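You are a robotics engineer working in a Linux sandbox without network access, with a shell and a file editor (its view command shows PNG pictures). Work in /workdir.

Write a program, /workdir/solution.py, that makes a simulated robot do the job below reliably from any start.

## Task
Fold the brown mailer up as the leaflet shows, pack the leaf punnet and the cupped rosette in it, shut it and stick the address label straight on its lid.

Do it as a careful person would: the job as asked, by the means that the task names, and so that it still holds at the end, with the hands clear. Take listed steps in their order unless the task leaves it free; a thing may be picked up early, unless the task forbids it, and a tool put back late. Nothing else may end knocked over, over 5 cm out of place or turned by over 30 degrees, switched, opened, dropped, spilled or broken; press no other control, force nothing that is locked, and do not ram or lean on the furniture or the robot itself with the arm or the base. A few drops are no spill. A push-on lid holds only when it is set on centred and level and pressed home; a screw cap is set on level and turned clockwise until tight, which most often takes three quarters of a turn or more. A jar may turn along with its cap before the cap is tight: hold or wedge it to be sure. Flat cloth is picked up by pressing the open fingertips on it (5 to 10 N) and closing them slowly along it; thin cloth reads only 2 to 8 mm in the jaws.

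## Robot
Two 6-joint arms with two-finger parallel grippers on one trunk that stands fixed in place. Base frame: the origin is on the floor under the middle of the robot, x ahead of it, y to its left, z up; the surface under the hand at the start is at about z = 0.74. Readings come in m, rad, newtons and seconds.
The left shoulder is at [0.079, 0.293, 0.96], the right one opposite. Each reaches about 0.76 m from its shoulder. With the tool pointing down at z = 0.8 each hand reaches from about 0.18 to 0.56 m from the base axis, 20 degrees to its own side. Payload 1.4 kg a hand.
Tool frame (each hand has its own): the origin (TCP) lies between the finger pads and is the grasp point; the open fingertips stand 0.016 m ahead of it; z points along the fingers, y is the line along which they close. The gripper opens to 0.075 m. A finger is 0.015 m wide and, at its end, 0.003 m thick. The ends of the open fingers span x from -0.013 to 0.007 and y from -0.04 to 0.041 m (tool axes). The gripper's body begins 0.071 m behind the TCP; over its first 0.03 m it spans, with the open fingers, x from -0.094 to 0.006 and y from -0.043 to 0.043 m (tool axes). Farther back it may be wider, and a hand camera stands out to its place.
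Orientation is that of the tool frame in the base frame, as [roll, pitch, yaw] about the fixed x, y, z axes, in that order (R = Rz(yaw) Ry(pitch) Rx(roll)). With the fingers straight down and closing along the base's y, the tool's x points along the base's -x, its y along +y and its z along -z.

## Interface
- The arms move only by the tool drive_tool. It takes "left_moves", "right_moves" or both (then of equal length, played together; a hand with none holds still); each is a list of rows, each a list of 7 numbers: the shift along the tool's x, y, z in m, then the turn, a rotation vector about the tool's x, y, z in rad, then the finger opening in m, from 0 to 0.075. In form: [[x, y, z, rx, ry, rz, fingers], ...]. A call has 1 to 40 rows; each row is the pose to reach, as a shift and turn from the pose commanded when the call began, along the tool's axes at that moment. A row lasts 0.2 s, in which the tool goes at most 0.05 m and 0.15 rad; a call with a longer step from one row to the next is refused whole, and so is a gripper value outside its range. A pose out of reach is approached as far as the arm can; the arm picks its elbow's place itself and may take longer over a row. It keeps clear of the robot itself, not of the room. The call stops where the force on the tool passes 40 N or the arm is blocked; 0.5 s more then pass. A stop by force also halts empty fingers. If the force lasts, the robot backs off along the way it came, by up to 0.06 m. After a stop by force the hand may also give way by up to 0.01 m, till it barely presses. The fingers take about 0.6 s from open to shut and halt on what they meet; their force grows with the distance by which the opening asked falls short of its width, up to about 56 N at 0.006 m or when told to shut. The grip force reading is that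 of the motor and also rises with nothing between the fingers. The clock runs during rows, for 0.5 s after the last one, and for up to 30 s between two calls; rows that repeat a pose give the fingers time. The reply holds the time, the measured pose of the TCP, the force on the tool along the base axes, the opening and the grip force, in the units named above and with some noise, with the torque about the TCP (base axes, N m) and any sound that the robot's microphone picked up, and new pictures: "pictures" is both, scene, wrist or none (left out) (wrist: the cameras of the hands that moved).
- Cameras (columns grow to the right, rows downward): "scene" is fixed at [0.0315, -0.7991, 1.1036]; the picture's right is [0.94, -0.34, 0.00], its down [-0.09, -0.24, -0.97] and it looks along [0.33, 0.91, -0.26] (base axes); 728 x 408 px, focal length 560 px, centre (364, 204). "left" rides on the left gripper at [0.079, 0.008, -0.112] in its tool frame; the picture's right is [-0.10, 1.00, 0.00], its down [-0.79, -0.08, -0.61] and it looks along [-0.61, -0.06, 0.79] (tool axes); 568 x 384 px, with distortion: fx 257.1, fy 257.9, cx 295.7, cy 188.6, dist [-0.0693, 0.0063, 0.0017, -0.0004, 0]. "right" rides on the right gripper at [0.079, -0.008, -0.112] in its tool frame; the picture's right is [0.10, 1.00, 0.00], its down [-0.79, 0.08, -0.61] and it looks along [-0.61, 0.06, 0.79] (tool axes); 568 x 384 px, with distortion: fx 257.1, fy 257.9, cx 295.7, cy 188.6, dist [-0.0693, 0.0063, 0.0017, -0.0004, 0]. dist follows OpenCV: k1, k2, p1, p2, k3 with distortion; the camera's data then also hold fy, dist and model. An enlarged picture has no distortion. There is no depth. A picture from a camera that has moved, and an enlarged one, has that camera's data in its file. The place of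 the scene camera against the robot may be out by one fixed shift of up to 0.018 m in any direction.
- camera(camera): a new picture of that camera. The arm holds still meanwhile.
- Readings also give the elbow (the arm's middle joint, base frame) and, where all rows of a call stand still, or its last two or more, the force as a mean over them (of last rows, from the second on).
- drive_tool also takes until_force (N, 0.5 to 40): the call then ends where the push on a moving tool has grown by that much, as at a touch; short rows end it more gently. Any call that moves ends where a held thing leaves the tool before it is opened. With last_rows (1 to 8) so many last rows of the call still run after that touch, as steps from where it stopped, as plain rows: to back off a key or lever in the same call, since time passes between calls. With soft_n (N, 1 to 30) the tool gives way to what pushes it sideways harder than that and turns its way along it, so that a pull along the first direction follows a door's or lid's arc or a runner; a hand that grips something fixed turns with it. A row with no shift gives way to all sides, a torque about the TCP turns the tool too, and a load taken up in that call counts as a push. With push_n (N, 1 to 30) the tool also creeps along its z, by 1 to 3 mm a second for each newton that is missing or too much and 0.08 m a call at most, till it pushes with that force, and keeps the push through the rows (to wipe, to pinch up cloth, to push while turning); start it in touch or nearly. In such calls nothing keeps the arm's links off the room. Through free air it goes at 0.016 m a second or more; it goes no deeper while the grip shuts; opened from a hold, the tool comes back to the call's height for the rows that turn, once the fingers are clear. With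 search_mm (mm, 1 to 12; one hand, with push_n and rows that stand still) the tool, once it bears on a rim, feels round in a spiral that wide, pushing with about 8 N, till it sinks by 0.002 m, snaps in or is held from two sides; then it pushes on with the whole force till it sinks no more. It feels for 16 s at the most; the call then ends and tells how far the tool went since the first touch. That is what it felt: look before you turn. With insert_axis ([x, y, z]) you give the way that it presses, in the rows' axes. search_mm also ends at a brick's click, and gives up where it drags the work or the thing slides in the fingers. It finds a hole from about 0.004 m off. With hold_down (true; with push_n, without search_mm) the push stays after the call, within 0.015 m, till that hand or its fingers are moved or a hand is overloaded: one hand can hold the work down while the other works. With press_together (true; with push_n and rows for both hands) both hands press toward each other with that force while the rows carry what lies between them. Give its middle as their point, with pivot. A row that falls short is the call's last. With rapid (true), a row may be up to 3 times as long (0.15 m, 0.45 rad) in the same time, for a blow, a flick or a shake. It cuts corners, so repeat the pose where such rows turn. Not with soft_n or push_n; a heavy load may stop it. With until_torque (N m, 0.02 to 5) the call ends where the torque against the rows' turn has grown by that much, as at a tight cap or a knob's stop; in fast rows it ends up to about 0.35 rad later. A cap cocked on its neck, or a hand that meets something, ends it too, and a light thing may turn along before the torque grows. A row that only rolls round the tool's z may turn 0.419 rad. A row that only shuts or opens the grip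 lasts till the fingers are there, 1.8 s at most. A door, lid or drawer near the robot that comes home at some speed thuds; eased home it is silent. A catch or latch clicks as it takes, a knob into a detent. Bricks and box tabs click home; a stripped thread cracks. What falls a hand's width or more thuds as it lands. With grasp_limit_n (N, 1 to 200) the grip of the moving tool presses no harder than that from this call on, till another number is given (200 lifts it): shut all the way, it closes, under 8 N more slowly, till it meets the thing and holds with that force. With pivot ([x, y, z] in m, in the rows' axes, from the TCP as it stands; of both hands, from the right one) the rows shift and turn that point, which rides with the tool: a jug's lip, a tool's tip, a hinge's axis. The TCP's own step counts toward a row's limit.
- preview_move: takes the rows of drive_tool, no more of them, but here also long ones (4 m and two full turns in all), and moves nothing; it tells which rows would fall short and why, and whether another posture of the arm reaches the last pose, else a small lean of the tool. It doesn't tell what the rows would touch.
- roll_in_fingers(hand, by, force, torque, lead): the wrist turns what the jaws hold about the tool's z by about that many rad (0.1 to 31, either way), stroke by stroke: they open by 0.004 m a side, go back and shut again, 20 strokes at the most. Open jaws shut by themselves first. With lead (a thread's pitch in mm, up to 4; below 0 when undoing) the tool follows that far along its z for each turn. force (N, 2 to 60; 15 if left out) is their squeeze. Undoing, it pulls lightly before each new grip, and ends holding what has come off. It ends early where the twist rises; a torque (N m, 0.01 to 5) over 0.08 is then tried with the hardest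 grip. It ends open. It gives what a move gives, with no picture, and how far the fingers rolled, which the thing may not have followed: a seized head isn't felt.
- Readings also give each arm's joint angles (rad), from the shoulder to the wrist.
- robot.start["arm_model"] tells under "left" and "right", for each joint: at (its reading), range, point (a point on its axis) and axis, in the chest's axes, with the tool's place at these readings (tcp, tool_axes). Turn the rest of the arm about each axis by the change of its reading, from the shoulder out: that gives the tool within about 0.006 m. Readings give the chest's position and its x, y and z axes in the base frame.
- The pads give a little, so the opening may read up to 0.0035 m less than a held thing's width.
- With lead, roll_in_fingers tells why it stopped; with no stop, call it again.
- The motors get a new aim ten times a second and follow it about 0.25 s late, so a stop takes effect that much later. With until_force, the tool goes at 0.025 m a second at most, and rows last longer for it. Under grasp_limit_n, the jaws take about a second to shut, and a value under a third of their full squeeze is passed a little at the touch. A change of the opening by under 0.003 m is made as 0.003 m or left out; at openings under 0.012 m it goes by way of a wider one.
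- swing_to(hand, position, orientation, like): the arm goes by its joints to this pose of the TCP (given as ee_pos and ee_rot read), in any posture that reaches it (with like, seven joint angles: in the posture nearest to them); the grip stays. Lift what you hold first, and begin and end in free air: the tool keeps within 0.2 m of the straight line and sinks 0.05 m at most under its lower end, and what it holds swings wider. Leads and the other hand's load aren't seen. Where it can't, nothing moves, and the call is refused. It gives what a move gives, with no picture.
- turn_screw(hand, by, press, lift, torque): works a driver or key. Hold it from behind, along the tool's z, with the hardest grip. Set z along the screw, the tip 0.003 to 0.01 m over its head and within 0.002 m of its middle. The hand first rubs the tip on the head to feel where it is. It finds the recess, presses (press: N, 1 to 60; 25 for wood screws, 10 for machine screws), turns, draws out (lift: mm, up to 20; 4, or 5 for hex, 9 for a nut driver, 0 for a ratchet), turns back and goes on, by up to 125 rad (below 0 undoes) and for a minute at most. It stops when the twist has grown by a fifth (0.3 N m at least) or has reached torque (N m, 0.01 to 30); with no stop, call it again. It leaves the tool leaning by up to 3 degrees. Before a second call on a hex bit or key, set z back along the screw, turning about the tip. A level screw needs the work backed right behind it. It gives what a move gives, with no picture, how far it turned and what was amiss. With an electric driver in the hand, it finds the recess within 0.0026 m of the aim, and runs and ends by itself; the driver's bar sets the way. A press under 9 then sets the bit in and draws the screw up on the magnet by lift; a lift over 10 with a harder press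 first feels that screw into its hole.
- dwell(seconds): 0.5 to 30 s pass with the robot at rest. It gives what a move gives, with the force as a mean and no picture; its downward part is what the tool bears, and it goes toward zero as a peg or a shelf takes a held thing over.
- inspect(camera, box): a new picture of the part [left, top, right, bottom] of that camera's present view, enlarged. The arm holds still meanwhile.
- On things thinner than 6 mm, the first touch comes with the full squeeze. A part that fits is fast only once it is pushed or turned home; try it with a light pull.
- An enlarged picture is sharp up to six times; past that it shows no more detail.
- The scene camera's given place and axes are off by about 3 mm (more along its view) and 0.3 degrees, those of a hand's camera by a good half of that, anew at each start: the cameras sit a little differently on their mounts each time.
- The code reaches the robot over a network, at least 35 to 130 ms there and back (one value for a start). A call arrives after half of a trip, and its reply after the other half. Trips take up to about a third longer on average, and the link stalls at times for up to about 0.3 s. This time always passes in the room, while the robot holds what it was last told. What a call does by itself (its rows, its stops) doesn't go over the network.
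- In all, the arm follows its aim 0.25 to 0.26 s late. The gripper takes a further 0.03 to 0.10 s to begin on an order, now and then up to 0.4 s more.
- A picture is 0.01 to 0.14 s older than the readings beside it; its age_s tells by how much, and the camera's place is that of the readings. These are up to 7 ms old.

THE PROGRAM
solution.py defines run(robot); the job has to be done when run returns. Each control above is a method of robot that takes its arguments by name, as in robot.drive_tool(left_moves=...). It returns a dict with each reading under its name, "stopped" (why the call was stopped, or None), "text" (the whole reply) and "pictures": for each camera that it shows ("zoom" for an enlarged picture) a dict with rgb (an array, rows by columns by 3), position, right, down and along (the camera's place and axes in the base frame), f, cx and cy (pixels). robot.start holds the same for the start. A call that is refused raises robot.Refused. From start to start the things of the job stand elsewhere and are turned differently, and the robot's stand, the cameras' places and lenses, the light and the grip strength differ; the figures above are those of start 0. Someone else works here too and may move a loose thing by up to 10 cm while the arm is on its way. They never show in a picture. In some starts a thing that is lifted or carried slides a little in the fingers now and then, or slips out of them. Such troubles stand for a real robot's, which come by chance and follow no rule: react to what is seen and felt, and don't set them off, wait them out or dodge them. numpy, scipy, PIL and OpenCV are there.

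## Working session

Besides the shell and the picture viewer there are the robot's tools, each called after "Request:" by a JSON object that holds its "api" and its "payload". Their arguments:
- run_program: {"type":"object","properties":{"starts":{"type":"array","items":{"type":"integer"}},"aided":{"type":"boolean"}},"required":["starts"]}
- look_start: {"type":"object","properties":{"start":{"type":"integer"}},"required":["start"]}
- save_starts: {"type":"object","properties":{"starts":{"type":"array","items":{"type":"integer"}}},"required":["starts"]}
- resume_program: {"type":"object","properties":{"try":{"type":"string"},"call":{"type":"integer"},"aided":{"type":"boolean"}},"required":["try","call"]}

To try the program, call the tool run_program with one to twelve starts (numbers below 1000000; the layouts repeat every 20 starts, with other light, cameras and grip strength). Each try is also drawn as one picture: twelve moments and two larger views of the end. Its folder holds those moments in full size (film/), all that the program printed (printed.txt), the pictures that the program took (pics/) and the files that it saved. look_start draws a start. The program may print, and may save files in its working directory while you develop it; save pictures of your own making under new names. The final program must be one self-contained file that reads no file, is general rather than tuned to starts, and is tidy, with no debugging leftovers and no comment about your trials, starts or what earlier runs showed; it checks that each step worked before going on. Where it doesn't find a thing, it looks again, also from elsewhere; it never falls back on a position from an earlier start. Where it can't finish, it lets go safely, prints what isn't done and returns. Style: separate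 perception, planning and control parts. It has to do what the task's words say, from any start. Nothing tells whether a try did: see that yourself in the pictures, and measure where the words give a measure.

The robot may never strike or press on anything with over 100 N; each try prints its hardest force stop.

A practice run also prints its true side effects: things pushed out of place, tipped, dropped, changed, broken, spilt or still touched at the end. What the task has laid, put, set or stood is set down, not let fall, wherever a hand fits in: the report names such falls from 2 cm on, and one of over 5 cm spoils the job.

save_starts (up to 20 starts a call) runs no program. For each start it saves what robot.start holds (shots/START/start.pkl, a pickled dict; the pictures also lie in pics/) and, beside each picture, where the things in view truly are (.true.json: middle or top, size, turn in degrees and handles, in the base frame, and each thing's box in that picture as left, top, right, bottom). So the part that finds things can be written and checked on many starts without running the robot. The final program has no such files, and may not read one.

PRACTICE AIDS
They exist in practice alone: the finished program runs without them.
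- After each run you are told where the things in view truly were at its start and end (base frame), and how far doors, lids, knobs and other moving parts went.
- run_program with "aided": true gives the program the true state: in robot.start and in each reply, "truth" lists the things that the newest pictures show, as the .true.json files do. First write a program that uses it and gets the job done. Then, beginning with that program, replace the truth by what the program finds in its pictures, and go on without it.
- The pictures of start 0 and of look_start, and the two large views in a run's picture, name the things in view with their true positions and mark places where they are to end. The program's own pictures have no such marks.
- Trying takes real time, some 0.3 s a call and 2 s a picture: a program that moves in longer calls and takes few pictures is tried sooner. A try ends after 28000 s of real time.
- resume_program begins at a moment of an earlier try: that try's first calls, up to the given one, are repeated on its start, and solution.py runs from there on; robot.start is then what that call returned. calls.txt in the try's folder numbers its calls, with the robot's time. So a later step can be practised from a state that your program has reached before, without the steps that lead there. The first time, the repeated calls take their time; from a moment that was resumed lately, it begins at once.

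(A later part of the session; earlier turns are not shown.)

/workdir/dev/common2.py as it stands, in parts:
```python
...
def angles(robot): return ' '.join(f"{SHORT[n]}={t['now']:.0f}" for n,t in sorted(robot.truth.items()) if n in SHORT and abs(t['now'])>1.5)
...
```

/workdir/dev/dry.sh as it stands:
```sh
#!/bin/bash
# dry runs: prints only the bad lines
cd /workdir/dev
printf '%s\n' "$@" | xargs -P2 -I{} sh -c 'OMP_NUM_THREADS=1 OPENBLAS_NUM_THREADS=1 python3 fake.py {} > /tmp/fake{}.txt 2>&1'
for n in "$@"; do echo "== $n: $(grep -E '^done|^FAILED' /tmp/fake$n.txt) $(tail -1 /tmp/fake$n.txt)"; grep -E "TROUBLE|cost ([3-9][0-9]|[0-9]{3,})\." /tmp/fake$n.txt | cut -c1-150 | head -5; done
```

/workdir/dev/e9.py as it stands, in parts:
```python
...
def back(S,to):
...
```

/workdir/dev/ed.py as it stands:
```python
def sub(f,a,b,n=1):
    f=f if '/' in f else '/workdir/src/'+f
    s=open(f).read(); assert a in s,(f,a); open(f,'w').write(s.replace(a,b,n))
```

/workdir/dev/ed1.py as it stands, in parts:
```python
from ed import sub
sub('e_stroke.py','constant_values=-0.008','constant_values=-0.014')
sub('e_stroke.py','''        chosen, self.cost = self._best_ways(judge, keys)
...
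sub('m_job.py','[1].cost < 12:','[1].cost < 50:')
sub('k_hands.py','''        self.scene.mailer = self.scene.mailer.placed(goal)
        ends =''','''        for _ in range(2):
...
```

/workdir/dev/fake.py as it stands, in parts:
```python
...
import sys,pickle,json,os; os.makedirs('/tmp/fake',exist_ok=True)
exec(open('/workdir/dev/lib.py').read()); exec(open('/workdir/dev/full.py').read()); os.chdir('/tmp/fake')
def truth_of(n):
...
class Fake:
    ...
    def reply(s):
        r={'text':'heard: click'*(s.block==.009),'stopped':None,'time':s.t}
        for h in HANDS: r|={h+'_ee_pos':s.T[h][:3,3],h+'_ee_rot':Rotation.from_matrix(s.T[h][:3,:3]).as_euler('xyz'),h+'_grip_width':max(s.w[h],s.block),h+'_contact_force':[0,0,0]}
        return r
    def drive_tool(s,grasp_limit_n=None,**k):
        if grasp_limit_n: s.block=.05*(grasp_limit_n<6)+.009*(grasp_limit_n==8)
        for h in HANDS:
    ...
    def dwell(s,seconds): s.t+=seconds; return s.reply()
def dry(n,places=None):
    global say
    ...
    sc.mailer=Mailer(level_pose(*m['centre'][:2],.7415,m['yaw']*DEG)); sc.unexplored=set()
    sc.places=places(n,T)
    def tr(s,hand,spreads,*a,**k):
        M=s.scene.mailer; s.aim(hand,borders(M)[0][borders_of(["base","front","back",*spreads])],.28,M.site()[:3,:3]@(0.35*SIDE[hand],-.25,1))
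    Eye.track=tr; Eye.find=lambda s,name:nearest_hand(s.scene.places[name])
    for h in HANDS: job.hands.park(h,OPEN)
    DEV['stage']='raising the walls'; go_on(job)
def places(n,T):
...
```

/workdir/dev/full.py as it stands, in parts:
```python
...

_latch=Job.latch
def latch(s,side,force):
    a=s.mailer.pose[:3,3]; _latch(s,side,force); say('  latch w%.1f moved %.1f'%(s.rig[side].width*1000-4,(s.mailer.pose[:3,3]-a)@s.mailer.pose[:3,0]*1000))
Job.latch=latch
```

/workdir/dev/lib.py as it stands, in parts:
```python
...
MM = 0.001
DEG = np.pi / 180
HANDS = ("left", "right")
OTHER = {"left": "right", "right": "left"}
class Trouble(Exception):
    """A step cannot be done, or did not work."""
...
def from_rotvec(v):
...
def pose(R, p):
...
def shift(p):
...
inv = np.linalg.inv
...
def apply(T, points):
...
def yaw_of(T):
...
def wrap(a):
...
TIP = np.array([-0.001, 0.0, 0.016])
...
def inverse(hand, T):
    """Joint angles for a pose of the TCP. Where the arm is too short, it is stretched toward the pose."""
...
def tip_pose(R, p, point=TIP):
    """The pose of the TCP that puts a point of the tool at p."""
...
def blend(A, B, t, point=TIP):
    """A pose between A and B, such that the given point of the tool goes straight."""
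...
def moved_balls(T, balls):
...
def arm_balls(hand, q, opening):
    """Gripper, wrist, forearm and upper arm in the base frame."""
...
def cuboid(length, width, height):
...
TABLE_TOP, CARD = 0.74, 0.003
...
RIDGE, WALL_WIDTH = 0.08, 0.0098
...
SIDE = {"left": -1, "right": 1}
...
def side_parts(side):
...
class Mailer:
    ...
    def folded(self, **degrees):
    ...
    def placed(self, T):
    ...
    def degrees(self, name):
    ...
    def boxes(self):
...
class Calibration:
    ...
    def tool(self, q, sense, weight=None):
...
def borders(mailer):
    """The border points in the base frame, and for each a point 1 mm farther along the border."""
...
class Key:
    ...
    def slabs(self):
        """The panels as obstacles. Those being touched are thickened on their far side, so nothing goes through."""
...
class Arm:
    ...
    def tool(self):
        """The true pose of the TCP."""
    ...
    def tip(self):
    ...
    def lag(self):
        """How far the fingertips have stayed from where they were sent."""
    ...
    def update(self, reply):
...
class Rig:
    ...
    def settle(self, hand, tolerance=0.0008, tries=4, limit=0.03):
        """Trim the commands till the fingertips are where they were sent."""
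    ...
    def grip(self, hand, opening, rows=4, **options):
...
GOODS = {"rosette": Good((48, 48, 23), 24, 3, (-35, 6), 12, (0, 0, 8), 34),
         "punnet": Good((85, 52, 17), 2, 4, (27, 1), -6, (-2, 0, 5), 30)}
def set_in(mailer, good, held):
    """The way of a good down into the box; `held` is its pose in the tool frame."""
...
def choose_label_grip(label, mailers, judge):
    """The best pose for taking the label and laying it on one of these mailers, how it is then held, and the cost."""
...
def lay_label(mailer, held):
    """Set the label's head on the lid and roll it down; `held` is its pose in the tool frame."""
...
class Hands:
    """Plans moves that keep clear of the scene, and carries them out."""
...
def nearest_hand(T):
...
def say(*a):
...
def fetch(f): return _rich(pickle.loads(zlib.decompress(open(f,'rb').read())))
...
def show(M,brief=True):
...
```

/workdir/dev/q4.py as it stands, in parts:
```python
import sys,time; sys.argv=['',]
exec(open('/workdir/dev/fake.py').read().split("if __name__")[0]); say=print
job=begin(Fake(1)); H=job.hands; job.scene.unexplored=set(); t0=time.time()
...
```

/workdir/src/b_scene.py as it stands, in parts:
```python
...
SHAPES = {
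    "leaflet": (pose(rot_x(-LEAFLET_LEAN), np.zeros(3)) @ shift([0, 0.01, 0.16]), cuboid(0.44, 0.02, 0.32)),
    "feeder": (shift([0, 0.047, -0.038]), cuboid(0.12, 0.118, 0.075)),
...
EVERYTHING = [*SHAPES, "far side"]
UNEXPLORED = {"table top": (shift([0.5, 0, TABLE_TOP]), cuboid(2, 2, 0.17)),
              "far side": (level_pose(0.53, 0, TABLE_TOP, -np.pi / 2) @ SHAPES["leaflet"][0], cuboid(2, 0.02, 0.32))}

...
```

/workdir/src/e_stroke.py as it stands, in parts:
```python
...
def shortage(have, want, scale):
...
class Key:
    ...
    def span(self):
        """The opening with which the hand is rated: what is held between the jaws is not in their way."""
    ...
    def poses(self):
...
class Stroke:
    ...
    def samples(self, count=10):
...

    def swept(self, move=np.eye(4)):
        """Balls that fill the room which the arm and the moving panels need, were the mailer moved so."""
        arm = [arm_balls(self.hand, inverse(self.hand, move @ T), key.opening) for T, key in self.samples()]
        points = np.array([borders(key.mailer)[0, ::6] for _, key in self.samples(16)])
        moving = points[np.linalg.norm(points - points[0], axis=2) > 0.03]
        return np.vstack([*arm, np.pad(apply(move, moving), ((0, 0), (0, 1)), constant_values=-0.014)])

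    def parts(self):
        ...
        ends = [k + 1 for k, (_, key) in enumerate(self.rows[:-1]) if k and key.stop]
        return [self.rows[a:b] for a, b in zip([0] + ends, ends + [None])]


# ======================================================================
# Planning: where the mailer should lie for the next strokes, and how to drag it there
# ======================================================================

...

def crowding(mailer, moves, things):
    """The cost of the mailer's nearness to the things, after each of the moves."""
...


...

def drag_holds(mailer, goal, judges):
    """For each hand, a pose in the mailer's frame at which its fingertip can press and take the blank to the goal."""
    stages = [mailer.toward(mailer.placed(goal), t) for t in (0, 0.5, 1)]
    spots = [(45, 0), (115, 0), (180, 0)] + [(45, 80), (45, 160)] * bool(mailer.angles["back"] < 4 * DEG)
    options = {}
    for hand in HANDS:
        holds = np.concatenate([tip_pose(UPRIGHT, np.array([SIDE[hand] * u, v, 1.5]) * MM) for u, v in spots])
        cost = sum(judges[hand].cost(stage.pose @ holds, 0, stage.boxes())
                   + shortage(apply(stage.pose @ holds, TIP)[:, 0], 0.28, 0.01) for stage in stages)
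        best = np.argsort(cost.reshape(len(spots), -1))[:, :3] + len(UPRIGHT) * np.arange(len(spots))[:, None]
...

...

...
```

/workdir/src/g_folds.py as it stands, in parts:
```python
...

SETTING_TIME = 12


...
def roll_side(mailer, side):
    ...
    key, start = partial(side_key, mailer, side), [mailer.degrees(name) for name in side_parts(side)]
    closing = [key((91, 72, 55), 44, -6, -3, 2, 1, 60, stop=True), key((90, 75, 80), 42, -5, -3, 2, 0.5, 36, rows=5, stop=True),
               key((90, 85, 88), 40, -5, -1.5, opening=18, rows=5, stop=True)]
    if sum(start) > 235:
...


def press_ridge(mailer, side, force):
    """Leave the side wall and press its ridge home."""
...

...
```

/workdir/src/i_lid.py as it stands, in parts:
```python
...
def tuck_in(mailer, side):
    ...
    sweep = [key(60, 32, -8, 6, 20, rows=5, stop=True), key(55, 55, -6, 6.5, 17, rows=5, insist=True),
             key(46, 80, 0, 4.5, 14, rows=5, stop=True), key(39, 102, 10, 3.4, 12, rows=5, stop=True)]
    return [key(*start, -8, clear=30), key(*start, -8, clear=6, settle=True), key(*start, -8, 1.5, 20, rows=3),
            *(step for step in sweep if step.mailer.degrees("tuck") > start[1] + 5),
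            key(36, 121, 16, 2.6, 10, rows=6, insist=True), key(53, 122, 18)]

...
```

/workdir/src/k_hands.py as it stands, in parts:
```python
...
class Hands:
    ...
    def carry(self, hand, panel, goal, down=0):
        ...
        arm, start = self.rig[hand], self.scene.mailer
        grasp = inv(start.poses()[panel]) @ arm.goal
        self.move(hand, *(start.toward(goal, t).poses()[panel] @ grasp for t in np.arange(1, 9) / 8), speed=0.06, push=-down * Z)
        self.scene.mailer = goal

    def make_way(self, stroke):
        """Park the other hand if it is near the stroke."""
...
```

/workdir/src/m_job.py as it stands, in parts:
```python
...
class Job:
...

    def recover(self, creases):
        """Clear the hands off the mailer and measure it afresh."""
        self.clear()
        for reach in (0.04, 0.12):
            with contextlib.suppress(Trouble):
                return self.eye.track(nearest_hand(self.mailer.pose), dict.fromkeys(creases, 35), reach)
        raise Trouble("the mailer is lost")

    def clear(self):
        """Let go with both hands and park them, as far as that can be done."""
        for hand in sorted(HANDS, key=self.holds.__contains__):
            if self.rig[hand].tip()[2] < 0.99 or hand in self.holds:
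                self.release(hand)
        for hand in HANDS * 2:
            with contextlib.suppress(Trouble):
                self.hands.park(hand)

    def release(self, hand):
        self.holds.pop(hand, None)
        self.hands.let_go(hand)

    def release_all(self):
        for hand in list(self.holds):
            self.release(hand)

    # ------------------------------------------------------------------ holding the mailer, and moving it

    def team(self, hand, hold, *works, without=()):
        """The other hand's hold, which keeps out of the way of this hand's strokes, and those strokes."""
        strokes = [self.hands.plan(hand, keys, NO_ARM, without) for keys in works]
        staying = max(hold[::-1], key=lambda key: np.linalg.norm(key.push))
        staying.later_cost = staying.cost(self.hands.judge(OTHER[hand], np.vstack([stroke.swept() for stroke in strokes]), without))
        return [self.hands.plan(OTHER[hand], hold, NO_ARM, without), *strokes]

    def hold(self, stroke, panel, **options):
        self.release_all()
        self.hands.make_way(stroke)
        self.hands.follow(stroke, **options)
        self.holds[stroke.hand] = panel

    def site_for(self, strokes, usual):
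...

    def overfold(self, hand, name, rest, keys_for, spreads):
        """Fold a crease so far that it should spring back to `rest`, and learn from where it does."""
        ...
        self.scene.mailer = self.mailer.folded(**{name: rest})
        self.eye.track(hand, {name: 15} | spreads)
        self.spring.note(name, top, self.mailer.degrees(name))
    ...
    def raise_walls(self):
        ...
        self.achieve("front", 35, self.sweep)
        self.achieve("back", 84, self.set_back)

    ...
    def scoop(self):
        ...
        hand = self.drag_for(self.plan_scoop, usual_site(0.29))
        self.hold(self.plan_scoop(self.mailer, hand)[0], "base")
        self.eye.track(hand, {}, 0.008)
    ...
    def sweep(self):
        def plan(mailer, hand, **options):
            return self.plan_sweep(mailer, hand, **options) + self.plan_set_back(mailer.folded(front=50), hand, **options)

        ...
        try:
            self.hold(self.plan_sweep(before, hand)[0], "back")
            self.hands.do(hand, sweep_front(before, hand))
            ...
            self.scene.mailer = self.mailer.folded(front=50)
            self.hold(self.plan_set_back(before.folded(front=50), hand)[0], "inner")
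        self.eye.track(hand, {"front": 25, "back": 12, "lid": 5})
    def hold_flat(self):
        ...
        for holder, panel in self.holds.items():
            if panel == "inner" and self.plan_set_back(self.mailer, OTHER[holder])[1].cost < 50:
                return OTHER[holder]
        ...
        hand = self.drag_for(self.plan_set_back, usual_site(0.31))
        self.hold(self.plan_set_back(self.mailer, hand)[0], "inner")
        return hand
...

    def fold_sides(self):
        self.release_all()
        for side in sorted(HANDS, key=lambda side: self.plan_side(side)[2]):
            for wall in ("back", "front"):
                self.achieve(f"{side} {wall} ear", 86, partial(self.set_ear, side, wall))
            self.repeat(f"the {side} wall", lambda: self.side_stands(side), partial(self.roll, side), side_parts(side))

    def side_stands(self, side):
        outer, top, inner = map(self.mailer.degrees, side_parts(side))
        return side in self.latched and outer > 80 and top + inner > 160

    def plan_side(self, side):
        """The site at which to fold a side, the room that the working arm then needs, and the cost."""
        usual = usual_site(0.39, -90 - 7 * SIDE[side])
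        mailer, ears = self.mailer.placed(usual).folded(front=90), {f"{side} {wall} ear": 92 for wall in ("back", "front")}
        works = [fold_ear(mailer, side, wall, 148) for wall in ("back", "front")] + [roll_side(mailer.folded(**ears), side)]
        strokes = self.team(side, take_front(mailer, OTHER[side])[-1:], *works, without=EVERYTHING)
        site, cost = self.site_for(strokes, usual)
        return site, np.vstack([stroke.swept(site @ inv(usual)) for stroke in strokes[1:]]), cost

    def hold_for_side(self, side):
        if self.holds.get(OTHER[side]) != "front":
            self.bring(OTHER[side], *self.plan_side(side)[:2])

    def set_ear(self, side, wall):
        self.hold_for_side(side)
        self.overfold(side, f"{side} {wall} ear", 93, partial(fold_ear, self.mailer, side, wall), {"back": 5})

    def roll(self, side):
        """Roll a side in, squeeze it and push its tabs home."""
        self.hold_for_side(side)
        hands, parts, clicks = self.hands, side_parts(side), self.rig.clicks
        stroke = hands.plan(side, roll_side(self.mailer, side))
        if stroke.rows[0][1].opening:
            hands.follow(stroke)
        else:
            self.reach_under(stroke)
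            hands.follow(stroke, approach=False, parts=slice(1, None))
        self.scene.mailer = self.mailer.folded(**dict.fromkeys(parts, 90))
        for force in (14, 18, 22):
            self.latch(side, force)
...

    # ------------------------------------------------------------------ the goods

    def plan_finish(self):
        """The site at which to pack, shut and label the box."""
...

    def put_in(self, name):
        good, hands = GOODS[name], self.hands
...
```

```bash
cd /workdir; cat runs/108_start3/dev.txt | cut -c1-170 | sed 's/F=9. B=9. //; s/ lw=9. ri?98 rw=9.//'
```

```text
#583 tuck_flap  t=1580
  #583 right stroke on back cost 0.8 
     #591 -20,100,-13 / -20,101,-12 lag 1,-0,-0 w0 L=54 T=11 (407 -4 0 -93.9)
     #593 -16,94,-6 / -20,101,-4 lag 4,0,-6 w0 L=54 T=11 (406 -4 0 -93.4)
  #593 left stroke on tuck cost 4.9 
     #602 -20,260,-4 / -20,265,-2 lag 1,3,0 w0 L=54 T=11 (406 -4 0 -93.4)
     #604 -22,262,-3 / -20,265,-2 lag 1,1,0 w0 L=65 T=22 (408 -5 0 -93.2)
     #608 -22,264,-5 / -20,265,-2 lag 5,33,0 w0 L=36 T=108 (397 -6 1 -91.6)
     #610 -21,263,-3 / -20,265,-2 lag 5,20,7 w0 L=37 T=112 (392 -6 4 -90.5) tilt u0 v5
     #612 -21,263,-3 / -20,265,-2 lag 3,9,5 w0 L=38 T=119 (394 -5 5 -91.6) tilt u0 v5
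     #614 -21,262,-2 / -20,265,-2 lag 1,7,6 w0 L=38 T=132 (395 -5 5 -92.6) tilt u0 v6
     mv #616 left [-15.75 -20.01  47.05] L=50 T=132 (399 -5 4 -93.8) tilt u0 v5
     mv #619 right [-22.48  63.56  51.67] L=51 T=119 (413 -6 0 -94.4)
  #619 right stroke on lid cost 3.1 
     #624 28,180,-5 / 32,182,-1 lag -1,5,7 w0 L=60 T=120 (412 -7 0 -96.1)
     mv #626 left [-35.06 -63.27 115.13] F=89 B=90 L=64 T=105 (413 -7 0 -99.7)
     #629 32,176,-5 / 32,182,-2 lag 2,1,2 w0 F=89 B=91 L=92 T=88 (411 -8 0 -100.2)
     #632 32,176,-6 / 32,182,-2 lag 1,1,2 w0 F=89 B=91 L=92 T=88 (411 -8 0 -100.2)
     #634 32,174,-43 / 32,182,-40 lag 1,1,1 w0 F=89 B=91 L=92 T=88 (411 -8 0 -100.2)
  #637 track r2 s=0.64 F=89 B=91 L=92 T=88 lw=94 rw=92 (411 -8 0 -100.2) | -0.5 0.2 0.2 0.3° rt-3 L-4 ri+7 rfe+6 lt-4 li+5  
#641 stick_label  t=1675
  #643 look label 0.03 r=0.47 (466 -358 -101) err 0.4 -1.0 -0.7°
  #652 right stroke on base cost 1.2 
  #659 left stroke on base cost 0.3 
  #666 left stroke on base cost 1.0 
#672 end real 121 t=1768
```

View /workdir/runs/108_start3/film.png

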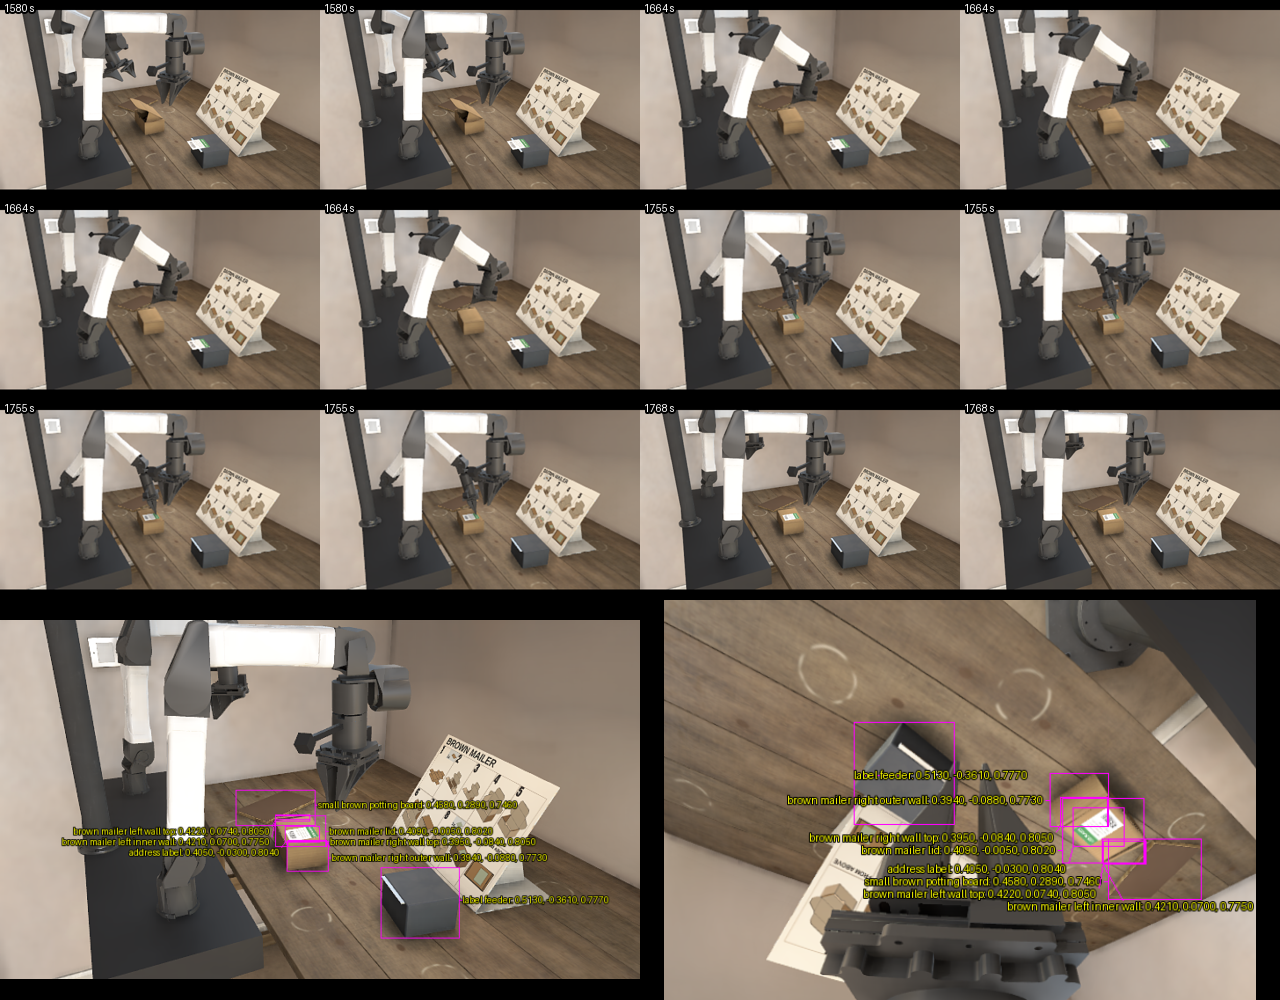

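```bash
cd /workdir/dev; python3 - <<'EOF'
from ed import sub
sub('i_lid.py','key(46, 80, 0, 4.5, 14, rows=5, stop=True), key(39, 102, 10, 3.4, 12, rows=5, stop=True)]','key(46, 80, 0, 3.5, 14, rows=5, stop=True), key(39, 102, 10, 2.6, 12, rows=5, stop=True)]')
sub('i_lid.py','key(36, 121, 16, 2.6, 10, rows=6, insist=True)','key(36, 121, 16, 2.1, 10, rows=6, insist=True)')

# ---- sites
s=open('/workdir/src/e_stroke.py').read()
a=s.index('def crowding('); b=s.index('def drag_holds(')
s=s[:a]+'''def crowding(mailer, moves, things, every=7):
    """The cost of the mailer's nearness to the things, after each of the moves. Brushing the leaflet does no harm."""
    gaps = things.gaps(moved_balls(moves, np.pad(borders(mailer)[0, ::every], ((0, 0), (0, 1)))))
    return sum(shortage(gap, 10 * MM, 12 * MM) if name == "leaflet" else shortage(gap, 14 * MM, 5 * MM) + 40 * (gap < MM)
               for name, gap in zip(things.names, gaps))


def total_cost(strokes, things):
    """The cost of strokes, and of the room that the mailer takes up meanwhile."""
    crowded = max(crowding(key.mailer, np.eye(4)[None], things, 2)[0] for stroke in strokes for _, key in stroke.corners)
    return sum(stroke.cost for stroke in strokes) + crowded


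def rough_cost(strokes, moves, judges, every):
    """The cost of strokes after each of the moves, were the tool's turn against the mailer left as it is."""
    total = 0
    for stroke in strokes:
        judge = judges[stroke.hand]
        costs = [judge.cost(moves @ T, key.span(), {}) + crowding(key.mailer, moves, judge.things) / 3 for T, key in stroke.corners[::every]]
        total += 2 * np.mean(costs, axis=0) + 0.5 * np.max(costs, axis=0)
    return total


def apart(sites, site):
    """How unlike some sites are to another: 1 for a shift of 25 mm, or a turn of 8 degrees."""
    return np.hypot(np.linalg.norm(sites[:, :2, 3] - site[:2, 3], axis=1) / 0.025, wrap(yaw_of(sites) - yaw_of(site)) / (8 * DEG))


def choose_site(mailer, plan, usual, judges):
    """The site at which the strokes that `plan` makes for a mailer are easiest, and what they cost there."""
    here, things = mailer.site(), judges["left"].things
    toll = 0.15 * apart(SITES, here) + (apart(SITES, usual) / 5) ** 2
    among, best, found = np.arange(len(SITES)), usual, {}
    for _ in range(3):
        strokes = plan(mailer.placed(best), without=EVERYTHING)
        for every, kept in ((4, 160), (1, 60)):
            guess = toll[among] + rough_cost(strokes, SITES[among] @ inv(best), judges, every)
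            among = among[np.argsort(guess)[:kept]]
        for _ in range(4):
            if len(among):
                k, site = among[0], SITES[among[0]]
                way = np.array([blend(here, site, t, np.zeros(3)) for t in np.linspace(0, 1, 9)])
                on_the_way = crowding(mailer, way @ inv(here), things)
                toll[k] += 2 * max(on_the_way.max() - max(on_the_way[0], 4), 0)
                found[k] = total_cost(plan(mailer.placed(site)), things)
                among = among[apart(SITES[among], site) > 1]
        k = min(found, key=lambda k: found[k] + toll[k])
        best, among = SITES[k], np.setdiff1d(np.flatnonzero(apart(SITES, SITES[k]) < 3.5), list(found))
    return best, found[k]


'''+s[b:]
s=s.replace('''    spots = [(45, 0), (115, 0), (180, 0)] + [(45, 80), (45, 160)] * bool(mailer.angles["back"] < 4 * DEG)
    options = {}
    for hand in HANDS:
''','''    options = {}
    for hand in HANDS:
        spots = ([(45, 0)] + [(115, 0), (180, 0)] * int(mailer.degrees(hand + " outer") < 4)
                 + [(45, 80), (45, 160)] * int(mailer.degrees("back") < 4))
''')
open('/workdir/src/e_stroke.py','w').write(s)
sub('b_scene.py','shift([0, 0.01, 0.16]), cuboid(0.44, 0.02, 0.32))','shift([0, 0.05, 0.16]), cuboid(0.44, 0.1, 0.32))')
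sub('b_scene.py','cuboid(2, 0.02, 0.32)','cuboid(2, 0.1, 0.32)')

s=open('/workdir/src/m_job.py').read()
a=s.index('    def recover(self'); b=s.index('    def overfold(self')
s=s[:a]+'''    def recover(self, creases):
        """Clear the hands off the mailer and measure it afresh; the creases that were being folded may have sprung back."""
        self.clear()
        sprung = self.mailer.folded(**{name: 0.55 * self.mailer.degrees(name) for name in creases[:3]})
        for reach in (0.04, 0.12):
            with contextlib.suppress(Trouble):
                return self.track(nearest_hand(self.mailer.pose), dict.fromkeys(creases, 35), reach, [sprung])
        raise Trouble("the mailer is lost")

    def track(self, hand, spreads=None, reach=0.016, others=()):
        """Measure the mailer. A pinched wall and all that the latched sides hold are known to stand square."""
        square = [name for side in self.latched for name in (*side_parts(side), side + " front ear", side + " back ear", "front", "back")]
        square += ["front"] * ("front" in self.holds.values())
        self.scene.mailer, *others = (mailer.folded(**dict.fromkeys(square, 90)) for mailer in (self.mailer, *others))
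        self.eye.track(hand, (spreads or {}) | dict.fromkeys(square, 0), reach, others)

    def clear(self):
        """Let go with both hands and park them, as far as that can be done."""
        for hand in sorted(HANDS, key=self.holds.__contains__):
            if self.rig[hand].tip()[2] < 0.99 or hand in self.holds:
                self.release(hand)
        for hand in HANDS * 2:
            with contextlib.suppress(Trouble):
                self.hands.park(hand)

    def release(self, hand):
        if self.holds.pop(hand, None) == "front" and not self.latched:
            self.scene.mailer = self.mailer.placed(self.mailer.pose @ shift(0.015 * Y)).folded(front=50)
        self.hands.let_go(hand)

    def release_all(self):
        for hand in list(self.holds):
            self.release(hand)

    # ------------------------------------------------------------------ holding the mailer, and moving it

    def team(self, hand, hold, *works, without=()):
        """The other hand's hold, which keeps out of the way of this hand's strokes, and those strokes."""
        strokes = [self.hands.plan(hand, keys, NO_ARM, without) for keys in works]
        staying = max(hold[::-1], key=lambda key: np.linalg.norm(key.push))
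        staying.later_cost = staying.cost(self.hands.judge(OTHER[hand], swept(strokes), without))
        return [self.hands.plan(OTHER[hand], hold, NO_ARM, without), *strokes]

    def hold(self, stroke, panel, **options):
        self.release_all()
        self.hands.make_way(stroke)
        self.hands.follow(stroke, **options)
        self.holds[stroke.hand] = panel

    def site_for(self, plan, usual):
        return choose_site(self.mailer, plan, usual, {hand: self.hands.judge(hand, NO_ARM) for hand in HANDS})

    def cost_of(self, strokes):
        return total_cost(strokes, self.hands.judge("left").things)

    def drag_for(self, plan, usual):
        """Drag the open blank to where the planned strokes are easy; tell which hand should work."""
        best, site, worker = min(((*self.site_for(partial(plan, hand), usual)[::-1], hand) for hand in HANDS), key=lambda found: found[0])
        for bother in (3, 8, 30, 60):
            here, hand = min((self.cost_of(plan(hand, self.mailer)), hand) for hand in HANDS)
            if here < min(best + bother, 100):
                return hand
            self.drag(site, worker)
        raise Trouble("the blank could not be brought to where there is room")

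    def drag(self, site, onlooker):
        self.hands.drag(site)
        self.hands.park(OTHER[onlooker])
        self.track(onlooker, reach=0.024)

    def pinch_front(self, hand, later_cost):
        """Take the front wall in a way that will also suit later; if there is no room for that, first drag the blank out."""
        sprung = "front" in self.holds.values() and not self.latched
        self.release_all()
        if sprung:
            self.track(hand, {"front": 10}, 0.028)
        for dragged in (False, True):
            keys = take_front(self.mailer, hand)
            keys[-1].later_cost = later_cost
            stroke = self.hands.plan(hand, keys, NO_ARM)
            if dragged or stroke.cost < later_cost.min() + 30:
                break
            self.drag(self.site_for(lambda mailer, **options: [self.hands.plan(hand, take_front(mailer, hand), NO_ARM, **options)],
                                    usual_site(0.37))[0], hand)
        self.hold(stroke, "front")
        arm = self.rig[hand]
        self.scene.mailer = self.mailer.placed(shift(arm.lag() * [1, 1, 0]) @ self.mailer.pose)
        if not CARD / 3 < arm.width < 1.6 * CARD:
            raise Trouble("the front wall is not between the fingers")

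    def bring(self, hand, site, room=NO_ARM):
        """Take the mailer to the site by its front wall and hold it down there, clear of the other arm's room."""
        arm, judge, goal = self.rig[hand], self.hands.judge(hand, room), self.mailer.placed(site).folded(front=90)
        key = take_front(goal, hand)[-1]
        kept = judge.cost((site @ inv(self.mailer.site()) @ arm.tool())[None], key.span(), goal.boxes())[0]
        if self.holds.get(hand) != "front" or kept > key.cost(judge).min() + 10:
            self.pinch_front(hand, key.cost(judge))
        self.hands.park(OTHER[hand])
        self.hands.transport(hand, site)
        self.hands.press(hand, 20)
        self.track(OTHER[hand], {"back": 4}, 0.02)
        if abs(apply(inv(self.mailer.poses()["front"]), arm.tip())[2]) > 0.008:
            raise Trouble("the front wall has left the fingers")

'''+s[b:]
s=s.replace('self.eye.track(hand, {name: 15}','self.track(hand, {name: 15}')
a=s.index('    def overfold(self')
s=s[:a]+s[a:].replace('self.eye.track(','self.track(')
for n in ('scoop','sweep','set_back'): s=s.replace(f'def plan_{n}(self, mailer, hand,',f'def plan_{n}(self, hand, mailer,')
s=s.replace('self.plan_scoop(self.mailer, hand)','self.plan_scoop(hand, self.mailer)')
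s=s.replace('''        def plan(mailer, hand, **options):
            return self.plan_sweep(mailer, hand, **options) + self.plan_set_back(mailer.folded(front=50), hand, **options)''','''        def plan(hand, mailer, **options):
            return self.plan_sweep(hand, mailer, **options) + self.plan_set_back(hand, mailer.folded(front=50), **options)''')
s=s.replace('self.plan_sweep(before, hand)','self.plan_sweep(hand, before)').replace('self.plan_set_back(before.folded(front=50), hand)','self.plan_set_back(hand, before.folded(front=50))')
s=s.replace('self.plan_set_back(self.mailer, OTHER[holder])','self.plan_set_back(OTHER[holder], self.mailer)').replace('self.plan_set_back(self.mailer, hand)','self.plan_set_back(hand, self.mailer)')
a=s.index('    def fold_sides(self'); b=s.index('    # ------------------------------------------------------------------ the goods')
s=s[:a]+'''    def fold_sides(self):
        self.release_all()
        for side in sorted(HANDS, key=lambda side: sum(self.side_site(side, works)[1] for works in (ear_works, roll_works))):
            for wall in WALLS:
                self.achieve(f"{side} {wall} ear", EAR_LEAST, partial(self.set_ear, side, wall))
            self.repeat(f"the {side} wall", lambda: side in self.latched, partial(self.roll, side), side_parts(side))

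    def plan_side(self, side, works, mailer, **options):
        mailer = mailer.folded(front=90)
        return self.team(side, take_front(mailer, OTHER[side])[-1:], *works(mailer, side), **options)

    def side_site(self, side, works):
        usual = usual_site(0.39 if works is roll_works else 0.37, -90 - 7 * SIDE[side])
        return self.site_for(partial(self.plan_side, side, works), usual)

    def hold_for(self, side, works):
        """Have the other hand hold the mailer down by its front wall, at a site that suits this side's works."""
        def cost():
            held = self.holds.get(OTHER[side]) == "front"
            return self.cost_of([self.hands.plan(side, keys) for keys in works(self.mailer, side)]) if held else np.inf

        if cost() < 12:
            return
        site, best = self.side_site(side, works)
        for bother in (6, 12, 30, 60):
            if cost() < min(best + bother, 100):
                return
            self.bring(OTHER[side], site, swept(self.plan_side(side, works, self.mailer.placed(site))[1:]))
        raise Trouble("the mailer could not be brought to where there is room")

    def set_ear(self, side, wall):
        self.hold_for(side, ear_works)
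        self.overfold(side, f"{side} {wall} ear", 93, partial(fold_ear, self.mailer, side, wall), {"back": 5})

    def roll(self, side):
        """Roll a side in, squeeze it and push its tab home, which clicks."""
        self.hold_for(side, roll_works)
        hands, parts, clicks = self.hands, side_parts(side), self.rig.clicks
        stroke = hands.plan(side, roll_side(self.mailer, side))
        if stroke.rows[0][1].opening:
            hands.follow(stroke)
        else:
            self.reach_under(stroke)
            hands.follow(stroke, approach=False, parts=slice(1, None))
        self.scene.mailer = self.mailer.folded(**dict.fromkeys(parts, 90))
        for force in (14, 18, 22):
            self.flatten(side)
            self.stroke_down(side, force)
            if self.rig.clicks > clicks:
                break
        self.rig.grip(side, 0.03)
        hands.do(side, press_ridge(self.mailer, side, 18), onward=True)
        if self.rig.clicks == clicks:
            self.rig.dwell(20)
        self.track(side, dict.fromkeys(parts, 12) | {"back": 5}, others=[self.mailer.folded(**dict.fromkeys(parts, 50))])
        outer, top, inner = map(self.mailer.degrees, parts)
        if outer > 78 and top + inner > 155:
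            self.latched.add(side)

    def reach_under(self, stroke):
        """Tip the held mailer while the stroke's finger gets under its side flap."""
        holder = OTHER[stroke.hand]
        low = self.rig[holder].goal
        self.hands.lift(holder, 0.021)
        self.scene.mailer = stroke.rows[0][1].mailer
        self.hands.follow(stroke, parts=slice(1))
        self.hands.move(holder, low)
        self.hands.press(holder, 20)

    def flatten(self, side):
        """Squeeze the rolled wall flat, which also tells where it stands. Rocking frees a tab that has caught on the base."""
        arm, (across, along) = self.rig[side], self.mailer.pose[:3, :2].T
        self.rig.grip(side, 0, rows=6, grasp_limit_n=45)
        if arm.width > 1.25 * WALL_WIDTH:
            ways = [from_rotvec(along * SIDE[side] * angle * DEG) @ arm.goal[:3, :3] for angle in (12, -3, 14, 0)]
            self.hands.move(side, *tip_pose(np.array(ways), apply(arm.goal, TIP)))
        if not 0.7 * WALL_WIDTH < arm.width < 1.25 * WALL_WIDTH:
            raise Trouble("the wall is not flat between the jaws")
        off = across @ (arm.tip() - apply(self.mailer.pose, SIDE[side] * RIDGE * X))
        self.scene.mailer = self.mailer.placed(shift(off * across) @ self.mailer.pose)

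    def stroke_down(self, side, force):
        """Let the jaws slide down the wall with a light grip, so that they draw its inner half toward the slot."""
        arm, across = self.rig[side], self.mailer.pose[:3, 0]
        astride = shift(across * (across @ arm.lag())) @ arm.goal
        self.rig.grip(side, arm.width + 0.004, rows=3, grasp_limit_n=9)
        self.rig.grip(side, 0, rows=8)
        self.hands.move(side, shift(-0.01 * Z) @ astride, speed=0.015, push=-force * Z)
        self.hands.press(side, 0)
        self.rig.grip(side, arm.width + 0.004, grasp_limit_n=200)
        self.hands.move(side, astride)

'''+s[b:]
a=s.index('    def plan_finish(self'); b=s.index('    def put_in(self')
s=s[:a]+'''    def plan_finish(self, held, box, **options):
        """The strokes that pack, shut and label the box; `held` is how the label will lie in the hand."""
        plan, places = partial(self.hands.plan, other_arm=NO_ARM, **options), self.scene.places
        winged = box.folded(**{side + " wing": 92 for side in HANDS})
        return [*(plan(nearest_hand(places[name]), set_in(box, good, inv(good.grip))) for name, good in GOODS.items()),
                *(stroke for side in HANDS for stroke in self.team(side, take_lid(box, OTHER[side]), fold_wing(box, side, 148), **options)),
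                *self.plan_flap(winged.folded(lid=54, tuck=12), **options),
                *[plan(nearest_hand(places["label"]), lay_label(winged.folded(lid=90, tuck=90), held))] * 2]

    def place_box(self):
        label = self.scene.places["label"]
        _, held, _ = choose_label_grip(label, [self.mailer.placed(usual_site(0.39, yaw)) for yaw in (-100, -90, -80)],
                                       self.hands.judge(nearest_hand(label), NO_ARM, ["label", "feeder"]))
        site, _ = self.site_for(partial(self.plan_finish, held), usual_site(0.4))
        self.repeat("placing the box", lambda: apart(site[None], self.mailer.site())[0] < 0.5,
                    lambda: self.bring(next(iter(self.holds), "left"), site))
        self.clear()

    def pack(self):
        self.place_box()
        for name in GOODS:
            self.repeat(f"packing the {name}", lambda: name not in self.scene.places, partial(self.put_in, name))

'''+s[b:]
s=s.replace('self.track(hand, {})','self.track(hand)').replace('self.track(hand, {}, 0.008)','self.track(hand, reach=0.008)')
open('/workdir/src/m_job.py','w').write(s)

sub('e_stroke.py','''    def swept(self, move=np.eye(4)):
        """Balls that fill the room which the arm and the moving panels need, were the mailer moved so."""
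        arm = [arm_balls(self.hand, inverse(self.hand, move @ T), key.opening) for T, key in self.samples()]''','''    def swept(self):
        """Balls that fill the room which the arm and the moving panels need."""
        arm = [arm_balls(self.hand, inverse(self.hand, T), key.opening) for T, key in self.samples()]''')
sub('e_stroke.py','np.pad(apply(move, moving), ','np.pad(moving, ')
sub('e_stroke.py','''        return [self.rows[a:b] for a, b in zip([0] + ends, ends + [None])]
''','''        return [self.rows[a:b] for a, b in zip([0] + ends, ends + [None])]


def swept(strokes):
    return np.vstack([stroke.swept() for stroke in strokes])
''')
sub('g_folds.py','SETTING_TIME = 12\n','SETTING_TIME, EAR_LEAST = 12, 85\nWALLS = ("back", "front")\n')
sub('g_folds.py','''def press_ridge(''','''def ear_works(mailer, side):
    """The strokes for those ears of a side that are not in yet."""
    return [fold_ear(mailer, side, wall, 148) for wall in WALLS if mailer.degrees(f"{side} {wall} ear") < EAR_LEAST]


def roll_works(mailer, side):
    ears = [f"{side} {wall} ear" for wall in WALLS]
    return [roll_side(mailer.folded(**{ear: max(mailer.degrees(ear), 90) for ear in ears}), side)]


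def press_ridge(''')
sub('g_folds.py','''key((91, 72, 55), 44, -6, -3, 2, 1, 60, stop=True), key((90, 75, 80), 42, -5, -3, 2, 0.5, 36, rows=5, stop=True),
               key((90, 85, 88), 40,''','''key((91, 72, 55), 45, -6, -3, 2, 1, 60, stop=True), key((90, 75, 80), 45, -5, -3, 2, 0.5, 36, rows=5, stop=True),
               key((90, 85, 88), 44,''')
sub('k_hands.py','''        grasp = inv(start.poses()[panel]) @ arm.goal
''','''        grasp = inv(start.poses()[panel]) @ shift(arm.lag() * [1, 1, 0]) @ arm.goal
''')
sub('k_hands.py','''    def make_way(self''','''    def transport(self, hand, site, height=0.012):
        """Lift the mailer a little by its front wall, and set it down at the site."""
        mailer = self.scene.mailer
        self.lift(hand, height)
        self.scene.mailer = mailer.placed(shift(height * Z) @ mailer.site())
        self.carry(hand, "front", mailer.placed(shift(height * Z) @ site))
        self.rig.settle(hand, 0.002, 3)
        self.move(hand, shift(-height * Z) @ self.rig[hand].goal)
        self.rig[hand].bias = np.zeros(6)
        self.scene.mailer = mailer.placed(site)

    def make_way(self''')
sub('/workdir/dev/full.py','''_latch=Job.latch
def latch(s,side,force):
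    a=s.mailer.pose[:3,3]; _latch(s,side,force); say('  latch w%.1f moved %.1f'%(s.rig[side].width*1000-4,(s.mailer.pose[:3,3]-a)@s.mailer.pose[:3,0]*1000))
Job.latch=latch''','''_flat=Job.flatten
def flat(s,side):
    a=s.mailer.pose[:3,3]; c=s.rig.robot.calls
    try: _flat(s,side)
    finally: say('  flat w%.1f moved %.1f calls %d'%(s.rig[side].width*1000,(s.mailer.pose[:3,3]-a)@s.mailer.pose[:3,0]*1000,s.rig.robot.calls-c))
Job.flatten=flat
_bring=Job.bring
def bring(s,hand,site,*a):
    say('  #%d bring %s (%.0f %.0f %.0f)'%(s.rig.robot.calls,hand,*site[:2,3]*1000,yaw_of(site)/DEG)); _bring(s,hand,site,*a)
Job.bring=bring''')
sub('/workdir/dev/fake.py',"s.block=.05*(grasp_limit_n<6)+.009*(grasp_limit_n==8)","s.block=.05*(grasp_limit_n<6)+.009*(grasp_limit_n in(9,45))")
sub('/workdir/dev/fake.py',"max(s.w[h],s.block)","max(s.w[h],s.block,.0025)")
EOF
python3 build.py; time ./dry.sh 1 4; cat /tmp/fake1.txt | cut -c1-140
```

```text
== 1: done sticking the label on #306 end real 128 t=985
== 4: done sticking the label on #321 end real 122 t=1011
#2 scoop  t=8
  site (290 -20 -70) 8.6
  site (290 -100 -90) 7.7
  #2 left stroke on base cost 0.4 
  #5 right stroke on right wing cost 7.9 
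#19 sweep  t=70
  site (353 -100 -75) 11.6
  site (353 -80 -100) 11.6
  #35 left stroke on back cost 3.7 
  #37 right stroke on front cost 6.9 
  #46 left stroke on left inner cost 0.1 
#50 set_back  t=151
  #50 right stroke on back cost 1.4 
  spring back top 146 rest 92.0 share 0.670
#65 fold_sides  t=192
  site (403 -80 -85) 9.8
  site (403 -100 -110) 4.8
  site (390 -80 -95) 10.7
  site (390 -60 -105) 5.6
#68 set_ear left back t=198
  site (403 -80 -85) 9.8
  #68 bring right (403 -80 -85)
  #69 right stroke on base cost 1.0 
  #76 left stroke on left back ear cost 4.2 
  spring left back ear top 148 rest 93.0 share 0.670
#84 set_ear left front t=263
  #84 left stroke on left front ear cost 5.5 
  spring left front ear top 148 rest 93.0 share 0.670
#90 roll left t=295
  site (428 -120 -105) 4.6
  #90 bring right (428 -120 -105)
  #97 left stroke on left inner cost 4.3 
  #102 left stroke on left inner cost 4.3 
  ~~ 108 heard: click
  flat w9.0 moved 1.3 calls 1
  ~~ 109 heard: click
  ~~ 110 heard: click
  ~~ 111 heard: click
  ~~ 112 heard: click
  #115 left stroke on base cost 1.1 
#118 set_ear right back t=369
  site (428 -40 -100) 10.6
  #118 bring left (428 -40 -100)
  #121 left stroke on base cost 0.6 
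  #129 right stroke on right back ear cost 4.4 
  spring right back ear top 148 rest 93.0 share 0.670
#136 set_ear right front t=436
  #136 right stroke on right front ear cost 6.4 
  spring right front ear top 148 rest 93.0 share 0.670
#142 roll right t=467
  #143 right stroke on right inner cost 5.0 
  #149 right stroke on right inner cost 5.0 
  ~~ 156 heard: click
  flat w9.0 moved -1.3 calls 1
  ~~ 157 heard: click
  ~~ 158 heard: click
  ~~ 159 heard: click
  ~~ 160 heard: click
  #163 right stroke on base cost 0.8 
#166 pack  t=523
  site (378 -40 -100) 51.1
  #166 bring left (378 -40 -100)
#180 put_in rosette t=560
#192 put_in punnet t=597
#205 set_wing right t=641
  #205 left stroke on lid cost 8.8 
  #210 right stroke on right wing cost 1.9 
  spring right wing top 148 rest 93.0 share 0.670
#219 set_wing left t=695
  #223 right stroke on lid cost 6.1 
  #228 left stroke on left wing cost 1.9 
  spring left wing top 148 rest 93.0 share 0.670
#238 bend_flap  t=764
  #241 left stroke on lid cost 0.1 
  #249 left stroke on lid cost 11.7 
#257 tuck_flap  t=828
  #258 right stroke on back cost 0.4 
  #262 left stroke on tuck cost 4.0 
  #273 right stroke on lid cost 2.9 
  #277 right stroke on lid cost 2.9 
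#286 stick_label  t=909
  #291 right stroke on base cost 1.2 
  #295 left stroke on base cost 0.3 
  #300 left stroke on base cost 1.0 
done sticking the label on
#306 end real 128 t=985
real	2m10.232s
user	4m9.070s
sys	0m2.818s
```

```bash
cd /workdir/dev; python3 - <<'EOF'
from ed import sub
sub('m_job.py','''        stroke = hands.plan(side, roll_side(self.mailer, side))
        if stroke.rows[0][1].opening:''','''        stood, stroke = self.side_stands(side), hands.plan(side, roll_side(self.mailer, side))
        if stroke.rows[0][1].opening:''')
sub('m_job.py','''        outer, top, inner = map(self.mailer.degrees, parts)
        if outer > 78 and top + inner > 155:
            self.latched.add(side)
''','''        if self.side_stands(side) and (stood or self.rig.clicks > clicks):
            self.latched.add(side)

    def side_stands(self, side):
        outer, top, inner = map(self.mailer.degrees, side_parts(side))
        return outer > 78 and top + inner > 155
''')
sub('/workdir/dev/fake.py',"    sc.places=places(n,T)\n","""    sc.places=places(n,T)
    import glob
    for f in sorted(glob.glob(f'/workdir/runs/1*_start{n}/ck_00[5-9]?.pkz'))[::-1]:
        P=fetch(f)[1][1].places
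        if len(P)==5: sc.places=P; print('real places',f); break
""")
EOF
python3 build.py; cat > q7.py <<'EOF'
import sys
exec(open('/workdir/dev/lib.py').read()); exec(open('/workdir/dev/full.py').read()); say=print
calls,(rig,scene,spring,holds,O,stage,more)=fetch(sys.argv[1])
job=object.__new__(Job); job.rig,job.scene,job.spring,job.holds=rig,scene,spring,holds; job.hands=H=Hands(rig,scene); job.__dict__.update(more)
print(show(job.mailer),{k:(T[:2,3]*1000).round() for k,T in scene.places.items()})
label=scene.places['label']
_,held,_=choose_label_grip(label, [job.mailer.placed(usual_site(0.39, yaw)) for yaw in (-100, -90, -80)],H.judge(nearest_hand(label), NO_ARM, ["label", "feeder"]))
site,c=job.site_for(partial(job.plan_finish,held),usual_site(.4))
for S in job.plan_finish(held,job.mailer.placed(site)):
    J=H.judge(S.hand,NO_ARM); worst={}
    for T,k in S.corners:
        for n,c in J.parts(T[None],k.span(),k.slabs()).items(): worst[n]=worst.get(n,0)+c[0]
    print(S.hand,S.rows[-1][1].panel,round(S.cost,1),{n:round(float(c),1) for n,c in worst.items() if c>.5})
EOF
ls ../runs/105_start3/ck_03[6-9]* ../runs/105_start8/ck_03[6-9]*; python3 q7.py $(ls ../runs/105_start3/ck_03[6-9]* | head -1); (./dry.sh 1 2 3 4 6 8 > /tmp/dry.txt 2>&1 &)
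```

```text
../runs/105_start3/ck_0383.pkz
../runs/105_start8/ck_0376.pkz
../runs/105_start8/ck_0399.pkz
F=79 B=91 lt=81 li=99 ri=99 (400 4 -0 -101.1) {'leaflet': array([ 669., -202.]), 'rosette': array([423., 254.]), 'punnet': array([510., 305.]), 'label': array([ 467., -358.]), 'board': array([465., 285.])}
  site (378 -20 -95) 59.4
left base 14.4 {'lid': 9.0, 'tuck': 4.8}
left base 17.7 {'lid': 11.3, 'tuck': 5.9}
right lid 6.9 {}
left left wing 1.9 {}
left lid 8.5 {}
right right wing 1.9 {}
right back 0.6 {}
left tuck 4.8 {'lid': 1.7, 'tuck': 2.4}
right base 1.4 {}
right base 1.4 {}
```

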